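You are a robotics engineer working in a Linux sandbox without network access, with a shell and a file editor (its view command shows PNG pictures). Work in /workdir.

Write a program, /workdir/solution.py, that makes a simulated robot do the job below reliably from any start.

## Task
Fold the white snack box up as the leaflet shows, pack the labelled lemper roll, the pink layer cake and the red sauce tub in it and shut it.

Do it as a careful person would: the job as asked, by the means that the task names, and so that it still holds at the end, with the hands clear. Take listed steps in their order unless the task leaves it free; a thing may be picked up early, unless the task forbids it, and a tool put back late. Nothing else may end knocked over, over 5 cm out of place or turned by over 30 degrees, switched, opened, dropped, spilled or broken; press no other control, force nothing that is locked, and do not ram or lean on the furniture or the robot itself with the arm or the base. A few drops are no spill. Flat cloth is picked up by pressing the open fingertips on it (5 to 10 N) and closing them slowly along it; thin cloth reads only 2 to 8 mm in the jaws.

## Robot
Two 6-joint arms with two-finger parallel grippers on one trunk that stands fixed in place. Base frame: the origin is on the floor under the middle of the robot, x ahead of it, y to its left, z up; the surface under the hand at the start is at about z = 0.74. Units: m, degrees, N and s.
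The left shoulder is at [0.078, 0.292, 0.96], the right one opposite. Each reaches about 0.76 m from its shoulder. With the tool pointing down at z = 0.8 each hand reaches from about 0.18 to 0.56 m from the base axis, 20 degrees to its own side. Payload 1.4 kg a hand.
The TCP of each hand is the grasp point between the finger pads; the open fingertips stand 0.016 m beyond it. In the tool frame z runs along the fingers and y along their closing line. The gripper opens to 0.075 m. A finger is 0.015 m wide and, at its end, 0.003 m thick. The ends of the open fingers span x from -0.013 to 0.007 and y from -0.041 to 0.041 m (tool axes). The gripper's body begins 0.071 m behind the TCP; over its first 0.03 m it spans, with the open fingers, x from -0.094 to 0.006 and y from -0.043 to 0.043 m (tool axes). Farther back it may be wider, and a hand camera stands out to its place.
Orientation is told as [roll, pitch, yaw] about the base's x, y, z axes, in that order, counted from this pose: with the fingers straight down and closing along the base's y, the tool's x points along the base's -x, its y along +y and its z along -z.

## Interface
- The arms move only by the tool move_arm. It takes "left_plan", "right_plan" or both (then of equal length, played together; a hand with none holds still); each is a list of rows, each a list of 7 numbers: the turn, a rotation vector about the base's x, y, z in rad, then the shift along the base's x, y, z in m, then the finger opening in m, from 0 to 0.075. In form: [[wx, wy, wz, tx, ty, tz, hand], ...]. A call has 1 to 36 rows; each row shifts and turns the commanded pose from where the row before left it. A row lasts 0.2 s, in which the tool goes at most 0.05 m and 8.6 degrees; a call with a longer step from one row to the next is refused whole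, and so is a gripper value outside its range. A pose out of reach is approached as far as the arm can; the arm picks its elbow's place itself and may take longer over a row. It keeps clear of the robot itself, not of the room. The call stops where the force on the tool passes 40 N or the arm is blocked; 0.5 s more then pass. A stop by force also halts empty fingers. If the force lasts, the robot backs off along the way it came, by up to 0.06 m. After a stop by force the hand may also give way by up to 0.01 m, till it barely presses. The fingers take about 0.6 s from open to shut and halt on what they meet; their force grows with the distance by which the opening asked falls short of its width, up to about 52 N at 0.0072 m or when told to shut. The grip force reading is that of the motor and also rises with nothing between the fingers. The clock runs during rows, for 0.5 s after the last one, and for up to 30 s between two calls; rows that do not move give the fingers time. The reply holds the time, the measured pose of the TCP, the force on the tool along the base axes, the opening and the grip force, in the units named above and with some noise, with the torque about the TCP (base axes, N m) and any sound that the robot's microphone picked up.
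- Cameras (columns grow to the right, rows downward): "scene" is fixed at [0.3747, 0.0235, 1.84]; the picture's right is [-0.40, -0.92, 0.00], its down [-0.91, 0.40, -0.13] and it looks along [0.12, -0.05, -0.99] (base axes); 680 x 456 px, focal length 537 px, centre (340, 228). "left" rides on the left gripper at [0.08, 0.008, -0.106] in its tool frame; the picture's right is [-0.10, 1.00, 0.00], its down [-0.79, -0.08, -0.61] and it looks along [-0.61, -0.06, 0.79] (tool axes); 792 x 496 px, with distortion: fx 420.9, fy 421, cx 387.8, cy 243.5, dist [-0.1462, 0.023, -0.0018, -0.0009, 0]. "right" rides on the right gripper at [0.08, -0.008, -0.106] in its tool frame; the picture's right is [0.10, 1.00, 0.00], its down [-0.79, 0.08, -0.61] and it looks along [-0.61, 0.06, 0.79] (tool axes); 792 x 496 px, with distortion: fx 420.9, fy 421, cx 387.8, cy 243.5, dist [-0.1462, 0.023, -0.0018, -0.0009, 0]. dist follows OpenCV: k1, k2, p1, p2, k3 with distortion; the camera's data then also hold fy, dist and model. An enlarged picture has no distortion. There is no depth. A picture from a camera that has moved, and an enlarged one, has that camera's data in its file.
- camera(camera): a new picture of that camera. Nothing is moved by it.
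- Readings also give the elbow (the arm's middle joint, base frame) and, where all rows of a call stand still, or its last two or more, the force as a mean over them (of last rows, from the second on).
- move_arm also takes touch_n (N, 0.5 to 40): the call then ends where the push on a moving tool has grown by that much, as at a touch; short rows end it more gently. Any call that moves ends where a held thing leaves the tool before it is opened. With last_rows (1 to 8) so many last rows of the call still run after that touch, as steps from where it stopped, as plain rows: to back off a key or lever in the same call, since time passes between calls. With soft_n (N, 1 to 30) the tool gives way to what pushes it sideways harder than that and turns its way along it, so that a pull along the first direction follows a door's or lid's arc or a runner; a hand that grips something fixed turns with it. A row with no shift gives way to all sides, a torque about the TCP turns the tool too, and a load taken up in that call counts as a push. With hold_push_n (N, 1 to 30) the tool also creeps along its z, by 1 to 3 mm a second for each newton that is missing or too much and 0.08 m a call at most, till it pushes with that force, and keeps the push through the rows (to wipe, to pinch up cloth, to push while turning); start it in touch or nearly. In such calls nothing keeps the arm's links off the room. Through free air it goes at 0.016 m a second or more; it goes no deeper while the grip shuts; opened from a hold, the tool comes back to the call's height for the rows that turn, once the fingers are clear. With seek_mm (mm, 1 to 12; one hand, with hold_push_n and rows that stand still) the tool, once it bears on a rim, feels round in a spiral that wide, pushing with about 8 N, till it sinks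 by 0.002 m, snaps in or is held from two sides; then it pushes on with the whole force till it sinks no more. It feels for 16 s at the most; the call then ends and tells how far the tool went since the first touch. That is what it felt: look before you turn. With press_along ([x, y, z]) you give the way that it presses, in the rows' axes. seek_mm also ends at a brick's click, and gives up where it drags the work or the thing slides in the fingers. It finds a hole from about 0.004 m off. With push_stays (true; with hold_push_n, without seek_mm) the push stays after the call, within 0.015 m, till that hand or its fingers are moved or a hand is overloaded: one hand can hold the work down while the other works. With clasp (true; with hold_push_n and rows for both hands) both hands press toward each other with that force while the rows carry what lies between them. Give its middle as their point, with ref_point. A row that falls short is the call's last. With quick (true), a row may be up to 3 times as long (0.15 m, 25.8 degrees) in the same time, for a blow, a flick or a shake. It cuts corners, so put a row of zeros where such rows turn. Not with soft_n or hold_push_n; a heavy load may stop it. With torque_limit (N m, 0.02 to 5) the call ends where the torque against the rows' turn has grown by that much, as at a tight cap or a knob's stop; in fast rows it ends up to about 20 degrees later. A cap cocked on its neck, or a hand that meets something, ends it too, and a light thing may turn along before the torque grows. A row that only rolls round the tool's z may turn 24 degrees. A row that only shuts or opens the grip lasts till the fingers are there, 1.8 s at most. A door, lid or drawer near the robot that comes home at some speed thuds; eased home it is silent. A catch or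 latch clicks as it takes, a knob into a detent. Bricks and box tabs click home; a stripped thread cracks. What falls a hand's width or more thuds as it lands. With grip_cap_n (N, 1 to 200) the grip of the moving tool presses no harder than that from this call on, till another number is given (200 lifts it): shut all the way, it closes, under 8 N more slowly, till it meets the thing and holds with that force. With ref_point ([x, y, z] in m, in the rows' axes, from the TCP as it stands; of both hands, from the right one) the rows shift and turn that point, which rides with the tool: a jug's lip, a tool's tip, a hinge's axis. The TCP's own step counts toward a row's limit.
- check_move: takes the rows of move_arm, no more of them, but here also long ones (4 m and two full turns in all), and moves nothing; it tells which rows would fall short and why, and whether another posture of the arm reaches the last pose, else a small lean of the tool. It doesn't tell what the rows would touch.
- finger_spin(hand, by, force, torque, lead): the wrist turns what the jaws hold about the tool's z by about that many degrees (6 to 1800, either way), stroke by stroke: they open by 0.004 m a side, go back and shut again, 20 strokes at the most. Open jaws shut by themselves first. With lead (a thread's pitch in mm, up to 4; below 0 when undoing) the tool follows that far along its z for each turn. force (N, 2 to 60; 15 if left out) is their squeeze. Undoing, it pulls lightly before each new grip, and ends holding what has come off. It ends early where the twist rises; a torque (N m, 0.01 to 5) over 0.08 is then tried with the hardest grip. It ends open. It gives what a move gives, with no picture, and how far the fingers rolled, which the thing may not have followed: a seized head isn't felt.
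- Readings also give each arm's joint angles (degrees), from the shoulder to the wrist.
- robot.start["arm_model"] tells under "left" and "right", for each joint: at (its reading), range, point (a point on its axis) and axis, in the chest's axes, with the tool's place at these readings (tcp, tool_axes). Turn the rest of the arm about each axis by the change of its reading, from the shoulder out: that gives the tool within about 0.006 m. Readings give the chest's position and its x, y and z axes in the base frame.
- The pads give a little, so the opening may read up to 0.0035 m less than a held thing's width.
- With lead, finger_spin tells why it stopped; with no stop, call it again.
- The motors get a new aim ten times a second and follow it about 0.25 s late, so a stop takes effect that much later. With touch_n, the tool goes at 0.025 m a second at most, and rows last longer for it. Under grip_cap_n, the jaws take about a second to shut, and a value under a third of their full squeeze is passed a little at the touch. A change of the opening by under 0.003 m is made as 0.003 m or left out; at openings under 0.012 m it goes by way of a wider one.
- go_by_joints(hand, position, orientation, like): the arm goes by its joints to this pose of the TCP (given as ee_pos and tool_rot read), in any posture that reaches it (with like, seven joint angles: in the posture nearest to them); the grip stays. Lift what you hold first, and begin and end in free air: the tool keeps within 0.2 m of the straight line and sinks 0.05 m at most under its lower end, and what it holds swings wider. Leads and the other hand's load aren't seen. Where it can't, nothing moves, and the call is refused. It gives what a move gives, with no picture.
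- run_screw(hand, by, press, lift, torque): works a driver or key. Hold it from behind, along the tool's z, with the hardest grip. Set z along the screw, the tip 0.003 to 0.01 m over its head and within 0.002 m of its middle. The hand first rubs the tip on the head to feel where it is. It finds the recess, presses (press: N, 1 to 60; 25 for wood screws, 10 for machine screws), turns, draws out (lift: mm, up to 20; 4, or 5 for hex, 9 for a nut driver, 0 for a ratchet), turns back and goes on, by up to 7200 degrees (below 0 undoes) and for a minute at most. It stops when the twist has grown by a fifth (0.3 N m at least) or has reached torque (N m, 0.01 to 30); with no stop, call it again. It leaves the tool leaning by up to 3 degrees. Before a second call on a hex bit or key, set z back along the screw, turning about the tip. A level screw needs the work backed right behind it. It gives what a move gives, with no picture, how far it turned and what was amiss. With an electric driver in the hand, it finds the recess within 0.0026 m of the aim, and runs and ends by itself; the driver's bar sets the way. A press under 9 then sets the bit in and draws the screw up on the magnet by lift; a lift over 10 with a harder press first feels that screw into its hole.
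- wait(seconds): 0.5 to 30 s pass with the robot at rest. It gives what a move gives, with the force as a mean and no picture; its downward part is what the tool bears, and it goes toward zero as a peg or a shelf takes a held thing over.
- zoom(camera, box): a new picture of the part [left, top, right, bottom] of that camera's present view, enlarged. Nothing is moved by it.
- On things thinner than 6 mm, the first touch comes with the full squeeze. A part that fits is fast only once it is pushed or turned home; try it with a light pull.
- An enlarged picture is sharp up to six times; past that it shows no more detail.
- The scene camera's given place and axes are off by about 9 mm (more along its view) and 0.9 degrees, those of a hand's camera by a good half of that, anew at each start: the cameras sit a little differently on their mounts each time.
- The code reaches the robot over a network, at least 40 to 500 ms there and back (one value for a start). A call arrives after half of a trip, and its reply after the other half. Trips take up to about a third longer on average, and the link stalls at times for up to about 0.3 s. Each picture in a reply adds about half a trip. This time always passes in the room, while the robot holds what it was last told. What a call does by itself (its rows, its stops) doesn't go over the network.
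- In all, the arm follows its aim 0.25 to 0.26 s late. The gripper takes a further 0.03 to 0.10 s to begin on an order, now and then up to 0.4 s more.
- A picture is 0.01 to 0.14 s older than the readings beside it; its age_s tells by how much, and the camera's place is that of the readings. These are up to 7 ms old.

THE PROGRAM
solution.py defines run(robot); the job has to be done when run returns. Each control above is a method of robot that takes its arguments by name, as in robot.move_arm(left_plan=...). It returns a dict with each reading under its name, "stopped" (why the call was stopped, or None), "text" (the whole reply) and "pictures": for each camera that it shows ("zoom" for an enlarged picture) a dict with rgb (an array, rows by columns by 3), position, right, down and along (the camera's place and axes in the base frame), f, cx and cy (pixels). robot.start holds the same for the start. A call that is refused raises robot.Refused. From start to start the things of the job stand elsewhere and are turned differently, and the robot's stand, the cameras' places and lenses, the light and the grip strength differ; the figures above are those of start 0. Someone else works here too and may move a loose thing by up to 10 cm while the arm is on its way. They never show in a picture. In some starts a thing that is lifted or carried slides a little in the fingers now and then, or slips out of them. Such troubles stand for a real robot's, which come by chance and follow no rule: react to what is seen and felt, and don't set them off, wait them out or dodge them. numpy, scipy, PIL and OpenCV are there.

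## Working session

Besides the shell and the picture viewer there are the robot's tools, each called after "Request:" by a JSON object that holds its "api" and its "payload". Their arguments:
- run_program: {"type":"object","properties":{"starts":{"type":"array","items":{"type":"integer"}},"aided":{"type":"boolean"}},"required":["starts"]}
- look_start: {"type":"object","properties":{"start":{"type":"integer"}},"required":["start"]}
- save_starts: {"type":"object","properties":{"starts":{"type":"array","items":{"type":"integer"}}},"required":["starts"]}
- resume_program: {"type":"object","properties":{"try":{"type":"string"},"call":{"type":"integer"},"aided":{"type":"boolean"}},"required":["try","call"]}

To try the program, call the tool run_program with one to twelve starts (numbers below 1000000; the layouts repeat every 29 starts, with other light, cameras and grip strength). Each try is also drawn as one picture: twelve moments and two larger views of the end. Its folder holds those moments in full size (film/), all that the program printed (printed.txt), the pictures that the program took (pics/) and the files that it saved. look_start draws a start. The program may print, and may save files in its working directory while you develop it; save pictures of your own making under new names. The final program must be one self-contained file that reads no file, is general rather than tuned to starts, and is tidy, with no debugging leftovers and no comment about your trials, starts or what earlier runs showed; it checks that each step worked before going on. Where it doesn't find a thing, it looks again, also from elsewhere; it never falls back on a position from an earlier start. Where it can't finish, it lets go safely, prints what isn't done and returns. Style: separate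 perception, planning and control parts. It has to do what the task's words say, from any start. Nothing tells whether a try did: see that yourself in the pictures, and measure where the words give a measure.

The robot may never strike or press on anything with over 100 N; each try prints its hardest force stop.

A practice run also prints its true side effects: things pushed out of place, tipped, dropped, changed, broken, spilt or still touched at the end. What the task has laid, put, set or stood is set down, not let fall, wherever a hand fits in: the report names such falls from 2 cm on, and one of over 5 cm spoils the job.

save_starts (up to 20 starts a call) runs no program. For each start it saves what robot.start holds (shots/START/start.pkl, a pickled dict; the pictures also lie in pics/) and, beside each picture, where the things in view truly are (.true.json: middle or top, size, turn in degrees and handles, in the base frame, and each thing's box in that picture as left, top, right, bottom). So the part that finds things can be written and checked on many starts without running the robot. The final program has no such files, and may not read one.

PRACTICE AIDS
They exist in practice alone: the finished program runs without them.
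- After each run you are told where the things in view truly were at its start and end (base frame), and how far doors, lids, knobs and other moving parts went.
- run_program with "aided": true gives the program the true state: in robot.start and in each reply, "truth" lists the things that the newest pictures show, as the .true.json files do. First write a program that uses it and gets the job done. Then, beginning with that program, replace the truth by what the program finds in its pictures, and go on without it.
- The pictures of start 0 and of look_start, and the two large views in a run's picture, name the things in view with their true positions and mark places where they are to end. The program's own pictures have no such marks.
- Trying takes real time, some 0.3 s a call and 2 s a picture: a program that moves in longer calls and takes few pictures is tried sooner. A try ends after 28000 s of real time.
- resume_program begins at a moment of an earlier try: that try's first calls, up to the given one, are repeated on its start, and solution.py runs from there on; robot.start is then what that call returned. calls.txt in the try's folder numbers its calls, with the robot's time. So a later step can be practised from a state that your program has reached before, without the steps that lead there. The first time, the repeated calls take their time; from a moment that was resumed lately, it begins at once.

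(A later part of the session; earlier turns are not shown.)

```bash
cd /workdir; sed -n 170,498p src/c_vision.py
```

```text
        found = total / (total + 0.15)
        w = weight * found / (2 * sigma) ** 2
        H = J.T @ (J * w[:, None]) + information
        step = np.linalg.solve(H, J.T @ (w * target) - information @ deviation)
    return step, H, found


WIDE_SEARCH = ((70, (35, 25, 18, 12)), (25, (10, 7, 5)), (10, (3, 2)), (4, (1.3, 1, 1)))


class Estimate:
    """What is known of the cameras' mounts, the joints' offsets and the carton, with its covariance."""
    MOUNT = {'left': slice(0, 6), 'right': slice(6, 12), 'scene': slice(12, 18)}
    OFFSETS = {'left': slice(18, 24), 'right': slice(24, 30)}
    PLACE, BENDS, SIZE = slice(30, 33), slice(33, 33 + len(CREASES)), 33 + len(CREASES)

    def __init__(self):
        self.x, self.flat = np.zeros(self.SIZE), 'base'
        hand = [0.004, 0.004, 0.006] + [0.007] * 3
        offsets = list(np.radians([0.8, 1.0, 1.3, 2.2, 1.3, 1.8]))
        self.cov = np.diag(np.square(2 * hand + [0.007, 0.007, 0.012] + [0.012] * 3 + 2 * offsets + [1e-4] * (self.SIZE - 30)))

    def carton(self, x=None):
        x = self.x if x is None else x
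        place = x[self.PLACE]
        return Carton(place[:2], np.degrees(place[2]), zip(CREASES, np.degrees(x[self.BENDS])), self.flat)

    def reset(self, i, value, spread):
        self.x[i] = value
        self.cov[i, :] = self.cov[:, i] = 0
        self.cov[i, i] = spread ** 2

    def expect_place(self, centre, yaw, shift, twist):
        for i, value, spread in zip(range(30, 33), (*centre[:2], np.radians(yaw)), (shift, shift, np.radians(twist))):
            self.reset(i, value, spread)

    def doubt_place(self, shift, twist):
        self.cov[self.PLACE, self.PLACE] += np.diag(np.square([shift, shift, np.radians(twist)]))

    def expect_bend(self, crease, degrees, spread):
        self.reset(33 + CREASES.index(crease), np.radians(degrees), np.radians(spread))

    def doubt_bends(self, creases, spread):
        for crease in creases:
            i = 33 + CREASES.index(crease)
            self.cov[i, i] += np.radians(spread) ** 2

    def bend_spread(self, crease):
        i = 33 + CREASES.index(crease)
        return np.degrees(np.sqrt(self.cov[i, i]))

    def mount_spread(self, hand):
        return np.sqrt(np.diag(self.cov)[self.MOUNT[hand]][:3].mean())

    def joint_error(self, hand, q, x=None):
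        return (self.x if x is None else x)[self.OFFSETS[hand]] + JOINT_GIVE * gravity_torques(hand, q)

    def aim_view(self, view, x=None):
        """Puts the view where its camera truly is; gives the derivative of that pose (shift, turn) by the state."""
        x = self.x if x is None else x
        mount = x[self.MOUNT[view.camera]]
        G = np.zeros((6, self.SIZE))
        if view.camera == 'scene':
            view.place, view.axes = view.given[0] + mount[:3], exp_rot(mount[3:]) @ view.given[1]
            G[:, self.MOUNT['scene']] = np.eye(6)
            return G
        hand, q = view.camera, view.joints[view.camera]
        p0, R0 = forward(hand, q)
        p, R, joints, axes = arm_links(hand, q + self.joint_error(hand, q, x))
        view.place = p + R @ ((view.given[0] - p0) @ R0 + mount[:3])
        view.axes = R @ exp_rot(mount[3:]) @ R0.T @ view.given[1]
        G[:, self.MOUNT[hand]] = np.kron(np.eye(2), R)
        G[:, self.OFFSETS[hand]] = np.vstack([np.cross(axes, view.place - joints).T, axes.T])
        return G

    def robot_cover(self, view):
        """The pixels that the arms may hide."""
        self.aim_view(view)
        mask = np.zeros(view.rgb.shape[:2], bool)
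        for hand in HANDS:
            q = view.joints[hand] + self.joint_error(hand, view.joints[hand])
            p, R = forward(hand, q)
            pieces = robot_pieces(hand, q, view.openings[hand])
            if hand == view.camera:
                mask |= view.cover(pieces[:5] + [slider_piece(view.openings[hand], hand) @ R.T + p], 7)
            else:
                mask |= view.cover(pieces, 5)
        return mask

    def learn_mount(self, view):
        """Finds a hand camera's place on its gripper from the outline of the fingers; tells how well that fits."""
        hand, part = view.camera, self.MOUNT[view.camera]
        shade = cv2.GaussianBlur(view.rgb[..., 0].astype(np.float32), (0, 0), 0.6)
        information, x, q = np.linalg.inv(self.cov), self.x.copy(), view.joints[hand]
        local, along = finger_edges(view.openings[hand])
        for reach, sigmas in WIDE_SEARCH:
            G = self.aim_view(view, x)
            p, R = forward(hand, q + self.joint_error(hand, q, x))
            points = local @ R.T + p
            pixels = view.project(points)[0]
            run = view.project(points + along @ R.T * MM)[0] - pixels
            across = np.column_stack([-run[:, 1], run[:, 0]]) / np.linalg.norm(run, axis=1)[:, None]
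            offset, height = edge_candidates(shade, pixels, across, reach)
            pull = pixel_pull(view, points, pixels, across)
            J = np.zeros((len(points), self.SIZE))
            J[:, part] = -np.hstack([pull, np.cross(points - view.place, pull)]) @ G[:, part]
            step, H, found = settle_on_edges(J, offset, np.clip((-height - 0.08) / 0.2, 0, 1), 2.0, sigmas,
                                             information, x - self.x)
            x += step
        if found.mean() > 0.55:
            self.x, self.cov = x, np.linalg.inv(H)
        return found.mean()

    def fit_carton(self, view, hidden, start, search):
        """Fits the state to the carton's edges in a view, beginning at the state `start`."""
        wobble = vec(*[0.001] * 3, *[0.003] * 3) * (0.2 if view.camera == 'scene' else 1.0)
        information = np.zeros((self.SIZE + 6,) * 2)
        information[:-6, :-6], information[-6:, -6:] = np.linalg.inv(self.cov), np.diag(wobble ** -2)
        x, mean = np.r_[start, np.zeros(6)], np.r_[self.x, np.zeros(6)]
        for reach, sigmas in search:
            G = np.hstack([self.aim_view(view, x), np.eye(6)])
            view.place, view.axes = view.place + x[-6:-3], exp_rot(x[-3:]) @ view.axes
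            carton = self.carton(x)
            points, pixels, across, panel, dark, weight = carton_edges(view, carton, hidden)
            if len(points) < 12:
                return None
            offset, height = edge_candidates(view.shade, pixels, across, reach)
            pull = pixel_pull(view, points, pixels, across)
            frames = carton.frames()
            hinges = np.array([frames[c][0] @ PANELS[c].crease * MM + frames[c][1] for c in CREASES])
            axes = np.array([frames[c][0] @ PANELS[c].axis for c in CREASES])
            J = -np.hstack([pull, np.cross(points - view.place, pull)]) @ G
            J[:, self.PLACE] = np.column_stack([pull[:, :2], np.cross(points - carton.centre, pull)[:, 2]])
            moved = MOVED_BY[panel] - MOVED_BY[NAMES.index(self.flat)]
            J[:, self.BENDS] = (np.cross(axes, points[:, None] - hinges) * pull[:, None]).sum(2) * moved
            step, H, found = settle_on_edges(J, offset, edge_strength(height, dark), weight, sigmas, information, x - mean)
            x += step
        return Fit(x[:-6], np.linalg.inv(H)[:-6, :-6], pixels, panel, found, weight)

    def scan_bend(self, view, hidden, crease, angles):
        """For each angle of a crease, how strongly the view shows the edges that would follow from it."""
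        self.aim_view(view)
        column, evidence = CREASES.index(crease), []
        moved = MOVED_BY[:, column] != MOVED_BY[NAMES.index(self.flat), column]
        for angle in angles:
            points, pixels, across, panel, dark, weight = carton_edges(view, self.carton().bent({crease: angle}), hidden)
            own = moved[panel]
            if own.sum() < 4:
                evidence.append(0.0)
                continue
            slack = np.clip(0.0025 * view.focal[0] / np.linalg.norm(points[own] - view.place, axis=1), 1.5, 8)[:, None]
            offset, height = edge_candidates(view.shade, pixels[own], across[own], 16)
            like = (edge_strength(height, dark[own]) * np.exp(-0.5 * (offset / slack) ** 2)).max(1)
            evidence.append(weight[own] @ (like - 0.3))
        return np.array(evidence)

    def accept(self, fit):
        self.x, self.cov = fit.x, (fit.cov + fit.cov.T) / 2


def edge_strength(height, dark):
    return np.where(dark[:, None], np.clip((height - 0.08) / 0.25, 0, 1), np.clip((abs(height) - 0.025) / 0.08, 0, 1))


class Fit:
    def __init__(self, x, cov, pixels, panel, found, weight):
        self.x, self.cov, self.pixels, self.panel, self.found, self.weight = x, cov, pixels, panel, found, weight
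        self.score = found @ weight / weight.sum()

    def support(self, name):
        """How many edge points of a panel are in view, and the share of them that was found."""
        w = self.weight * (self.panel == NAMES.index(name))
        return w.sum(), self.found @ w / (w.sum() + 1e-9)


MAP_CORNER, MAP_CELL = vec(-0.1, -0.9), 0.004
MAP_POINTS = np.moveaxis(np.mgrid[:275, :425, :1], 0, -1)[:, :, 0] * MAP_CELL + vec(*MAP_CORNER, TABLE)


def table_map(view, image):
    """The image as it lies on the table's level; rows run along x, columns along y."""
    pixels, depth = view.project(MAP_POINTS)
    return cv2.remap(image.astype(np.float32), pixels.astype(np.float32), None, cv2.INTER_LINEAR) * (depth > 0)


def round_kernel(radius):
    return cv2.getStructuringElement(cv2.MORPH_ELLIPSE, (2 * int(radius) + 1,) * 2)


def find_carton(view, hidden, guess, twists):
    """The carton, shifted and turned so that its outline best matches the pale area of a view, and how well it does."""
    rgb = cv2.GaussianBlur(view.rgb.astype(np.float32), (0, 0), 0.7)
    white = np.percentile(rgb.min(2), 92)
    pale = table_map(view, np.clip((rgb.min(2) / white - 0.58) / 0.1, -1, 1) * ~hidden).astype(np.float32)
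    half, best = 82, (-np.inf, guess)
    for twist in twists:
        carton = Carton(guess.centre, guess.yaw + twist, guess.bends, guess.flat)
        shape = np.zeros((2 * half + 1,) * 2, np.uint8)
        for corners in carton.pieces():
            cells = (view.on_level(view.project(corners)[0], TABLE) - guess.centre)[:, 1::-1] / MAP_CELL + half
            cv2.fillConvexPoly(shape, cv2.convexHull((cells * 16).round().astype(np.int32)), 1, shift=4)
        rim = cv2.dilate(shape, np.ones((7, 7), np.uint8)) - shape
        band = shape - cv2.erode(shape, np.ones((7, 7), np.uint8))
        template = (band / band.sum() + shape / shape.sum() - 2 * (rim / rim.sum())).astype(np.float32) / 4
        score = cv2.matchTemplate(pale, template, cv2.TM_CCORR)
        i, j = np.unravel_index(score.argmax(), score.shape)
        if score[i, j] > best[0]:
            best = (score[i, j], Carton(MAP_POINTS[i + half, j + half], carton.yaw, guess.bends, guess.flat))
    return best[::-1]


TINTS = {'pale': [(0.0, 0.0)], 'wood': [(0.29, -0.22)], 'pink': [(0.72, 0.25), (0.32, 0.15)], 'red': [(0.68, -0.17)],
         'green': [(-0.05, -0.4)]}


def card_colour(view, hidden, carton):
    pixels, depth = view.project(carton_points(carton))
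    columns, rows = pixels[view.inside(pixels) & (depth > 0)].round().astype(int).T
    return np.median(view.rgb[rows, columns][~hidden[rows, columns]], 0) + 4


def tint_masks(view, white):
    """Sorts the pixels by their red and blue against their green, with the card's colour as white."""
    rgb = (cv2.GaussianBlur(view.rgb.astype(np.float32), (0, 0), 0.8) + 4) / white
    ratios = np.log(rgb[..., ::2] / rgb[..., 1:2])
    nearest = np.argmin([np.min([((ratios - tint) ** 2).sum(2) for tint in shades], 0) for shades in TINTS.values()], 0)
    return {name: nearest == i for i, name in enumerate(TINTS)}


class Tabletop:
    """The table as far as it has been seen: its extent, its bare places and the large things on it."""

    def __init__(self):
        self.bare = self.covered = self.extent = np.zeros(MAP_POINTS.shape[:2], bool)
        self.fixtures = np.zeros((0, 3))

    def add(self, view, tints, hidden):
        near = np.linalg.norm(MAP_POINTS - view.place, axis=2) < (9 if view.camera == 'scene' else 0.55)
        wood = cv2.morphologyEx(tints['wood'].astype(np.uint8), cv2.MORPH_OPEN, round_kernel(2)) > 0
        self.bare = self.bare | (table_map(view, wood & ~hidden) > 0.5) & near
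        self.covered = self.covered | (table_map(view, ~wood & ~hidden) > 0.5) & near

    def conclude(self, carton):
        blank = np.zeros(self.bare.shape, np.uint8)
        blank[self.cells(carton_points(carton))] = 1
        blank = cv2.dilate(blank, round_kernel(5))
        solid = cv2.morphologyEx(self.bare.astype(np.uint8), cv2.MORPH_OPEN, round_kernel(4)) > 0
        labels = cv2.connectedComponents((cv2.dilate(solid.astype(np.uint8), round_kernel(8)) | blank))[1]
        table = (labels == labels[self.cells(carton.centre)]) & solid
        extent = cv2.fillConvexPoly(0 * blank, cv2.convexHull(cv2.findNonZero(table.astype(np.uint8))), 1)
        large = cv2.morphologyEx((self.covered & ~self.bare & (blank == 0)).astype(np.uint8), cv2.MORPH_OPEN, round_kernel(9))
        large &= cv2.erode(extent, round_kernel(4))
        self.extent = cv2.distanceTransform(extent, cv2.DIST_L2, 5) * MAP_CELL
        self.fixtures = MAP_POINTS[::2, ::2][large[::2, ::2] > 0]

    @staticmethod
    def cells(points):
        cells = ((points[..., :2] - MAP_CORNER) / MAP_CELL).round().astype(int)
        return tuple(np.moveaxis(np.clip(cells, 0, np.array(MAP_POINTS.shape[:2]) - 1), -1, 0))

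    def inset(self, points):
        """How far points lie inside the table's edge."""
        return self.extent[self.cells(points)]

    def overrun(self, carton, clearance=0.012):
        """How far the carton would have to come nearer to keep clear of what stands behind it."""
        points = carton_points(carton)[::3]
        behind = self.fixtures[self.fixtures[:, 0] > 0.55]
        beside = abs(points[:, None, 1] - behind[:, 1]) < clearance
        return np.max((points[:, None, 0] + clearance - behind[:, 0])[beside], initial=0.0)

    def obstacles(self):
        """Points of the large things, taken to rise steeply from their feet."""
        return np.vstack([self.fixtures[::3] + vec(0.6, 0, 1) * h for h in (0, 0.03, 0.06, 0.1, 0.15, 0.2)])


def fit_snack(view, gains, snack):
    """Shifts and turns a snack till its face and its body cover the most gain; gives it and its mean gain."""
    def gain(pose):
        moved = snack.at((*pose[:2], snack.foot[2]), pose[2])
        outlines = [view.project(moved.placed(part))[0] for part in (snack.body, snack.face)]
        corner = np.maximum(outlines[0].min(0).astype(int), 0)
        window = np.s_[corner[1]:max(int(outlines[0][:, 1].max()) + 2, 0), corner[0]:max(int(outlines[0][:, 0].max()) + 2, 0)]
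        parts = np.zeros(gains[0][window].shape, np.uint8)
        if not parts.size:
            return -1.0
        for i, outline in enumerate(outlines):
            cv2.fillConvexPoly(parts, cv2.convexHull(((outline - corner) * 16).round().astype(np.int32)), i + 1, shift=4)
        area = max(cv2.contourArea(cv2.convexHull(outlines[0].astype(np.float32))), (parts > 0).sum())
        return sum(g[window][parts == i + 1].sum() for i, g in enumerate(gains)) / area

    moves = [sign * step for step in np.diag([1.0, 1.0, 1500.0])[:2 if snack.round else 3] for sign in (1, -1)]
    starts = [vec(*snack.foot[:2], yaw) for yaw in ([0] if snack.round else range(0, 180, 45))]
    results = []
    for pose in starts:
        best = gain(pose)
        for step in (0.012, 0.006, 0.003, 0.0015, 0.0007):
            for _ in range(8):
                score, trial = max(((gain(pose + move * step), pose + move * step) for move in moves), key=lambda pair: pair[0])
                if score <= best:
                    break
                best, pose = score, trial
        results.append((best, *pose))
    score, x, y, yaw = max(results)
    return snack.at((x, y, snack.foot[2]), yaw), score


def find_snack(view, tints, hidden, card, snack, tabletop):
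    """The snack where a view shows it, and how well it fits; `card` masks the carton, whose white is no label."""
    seen, own = ~hidden, tints[snack.colour] & ~hidden
    pale = tints['pale'] & ~card
    if snack.face_colour == 'pale':
        gains = [1.0 * own + 0.1 * pale - tints['wood'], 1.0 * pale + 0.5 * (own | tints['red'] | tints['pale'] & card) - 0.5 * tints['wood']]
    else:
        gains = [0.4 * ~(tints['wood'] | tints['pale'] & card) - 0.3 * tints['wood'], 1.5 * own - 0.5]
    gains = [g * seen for g in gains]
    count, labels, stats, centres = cv2.connectedComponentsWithStats(cv2.dilate(own.astype(np.uint8), round_kernel(4)))
    seeds, best = [], (None, 0.0)
    for i in range(1, count):
        foot = view.on_level(centres[i], TABLE + snack.size[2] / 2)[0] - Z * snack.size[2] / 2
        area = (own & (labels == i)).sum() * (np.linalg.norm(foot - view.place) / view.focal[0]) ** 2
        if tabletop.inset(foot) > 0 and 0.04 < area / snack.size[:2].prod() < 2.5:
            seeds.append((area, *foot))
    for _, *foot in sorted(seeds)[-4:]:
        found, score = fit_snack(view, gains, snack.at(foot, 0))
        inside = view.cover([found.placed(found.body)])
        if own[inside].mean() > (0.06 if snack.colour == 'green' else 0.22) and score > best[1]:
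            best = (found, score)
    return best
```

```bash
cd /workdir && grep -n "clicks\|shut \|press\|squeeze" runs/069_start3/log.txt | head -24 | cut -c1-200; sed -n '/MARK walls/,/MARK ears/p' runs/069_start3/log.txt | cut -c1-200
```

```text
49:#160 shut 25 l(-54,-60,33)F(-0,-1,-7)o3 r(91,33,18)F(1,-1,3)o9 box d(-12,18,3) | r+=69.3 i+=110.7
50:#162 squeeze l(-54,-60,33)F(-0,-1,-7)o3 r(90,-31,68)F(1,0,-16)o8 box d(-12,18,3) | 
51:#163 press l(-54,-60,33)F(-0,-1,-7)o3 r(89,-31,66)F(2,-0,-24)o12 box d(-12,19,3) | i+=109.2
52:#164 squeeze l(-54,-60,33)F(-0,-1,-7)o3 r(90,-31,68)F(1,0,-16)o9 box d(-12,19,3) | o+=90.3 i+=110.6
54:#165 press l(-54,-60,33)F(-0,-1,-7)o3 r(89,-32,64)F(2,-1,-23)o13 box d(-12,19,3) | back=85.4 o+=89.6 r+=80.7 i+=98.5
55:#166 clicks 2 l(-54,-60,33)F(-0,-1,-7)o3 r(92,-33,66)F(1,0,-7)o9 box d(-12,19,3) | back=87.6 r+=84.0 i+=96.4
61:#175 shut 25 l(-85,34,22)F(-2,-1,2)o9 r(100,-36,66)F(-0,-0,-8)o9 box d(1,21,-1) | o-=90.0 r-=70.1 i-=110.0
62:#177 squeeze l(-85,-29,72)F(-1,1,-17)o9 r(100,-36,66)F(-0,-0,-8)o9 box d(1,21,-1) | 
64:#178 press l(-87,-32,65)F(-2,-0,-23)o13 r(100,-36,66)F(-0,-0,-8)o9 box d(1,21,-1) | back=88.2 r-=90.4 i-=89.6
65:#179 clicks 2 l(-87,-32,66)F(-2,0,-6)o9 r(100,-36,66)F(-0,-0,-8)o9 box d(1,21,-1) | 
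105:#250 wing squeezed l(-94,-26,66)F(-1,-3,-8)o9 r(56,62,111)F(-2,0,-1)o7 box d(-9,15,1) | lid=-2.0 w+=172.0
113:#261 wing squeezed l(-57,59,110)F(2,1,-1)o8 r(39,-74,34)F(-1,0,-11)o3 box d(-10,8,-3) | back=88.8 lid=-0.7 w-=172.0
MARK walls 125 t=317
[33s 0.85 w236]#130 looked r(64,-61,11)F(1,-1,-6)o2 box d(-9,15,1) | front=88.6
#133 back ear l(-91,6,77)F(-2,-2,3)o0 r(65,-62,11)F(1,-1,-6)o2 box d(-8,15,1) | back=58.8 be-=87.4 w-=1.3
#136 front ear l(-104,-47,94)F(-1,-1,2)o0 r(66,-62,11)F(0,-0,-7)o2 box d(-7,13,2) | fe-=90.5
[34s 0.83 w137]#137 looked l(-106,-44,94)F(-1,-1,2)o0 r(64,-62,11)F(0,-0,-7)o2 box d(-8,15,1) | 
[35s 0.82 w170]#142 looked l(-53,-61,33)F(-0,-0,-7)o3 r(104,-67,79)F(0,0,1)o20 box d(-8,15,1) | back=59.5
#145 back ear l(-53,-61,33)F(-0,-0,-7)o3 r(92,6,78)F(2,-2,2)o0 box d(-9,16,1) | back=58.5? be+=85.4
#148 front ear l(-54,-60,33)F(-0,-0,-7)o3 r(105,-47,95)F(0,-0,1)o0 box d(-8,15,1) | fe+=90.5
[36s 0.83 w191]#149 looked l(-54,-60,33)F(-0,-0,-7)o3 r(105,-48,95)F(0,-0,1)o0 box d(-8,15,1) | 
MARK ears 149 t=398
```

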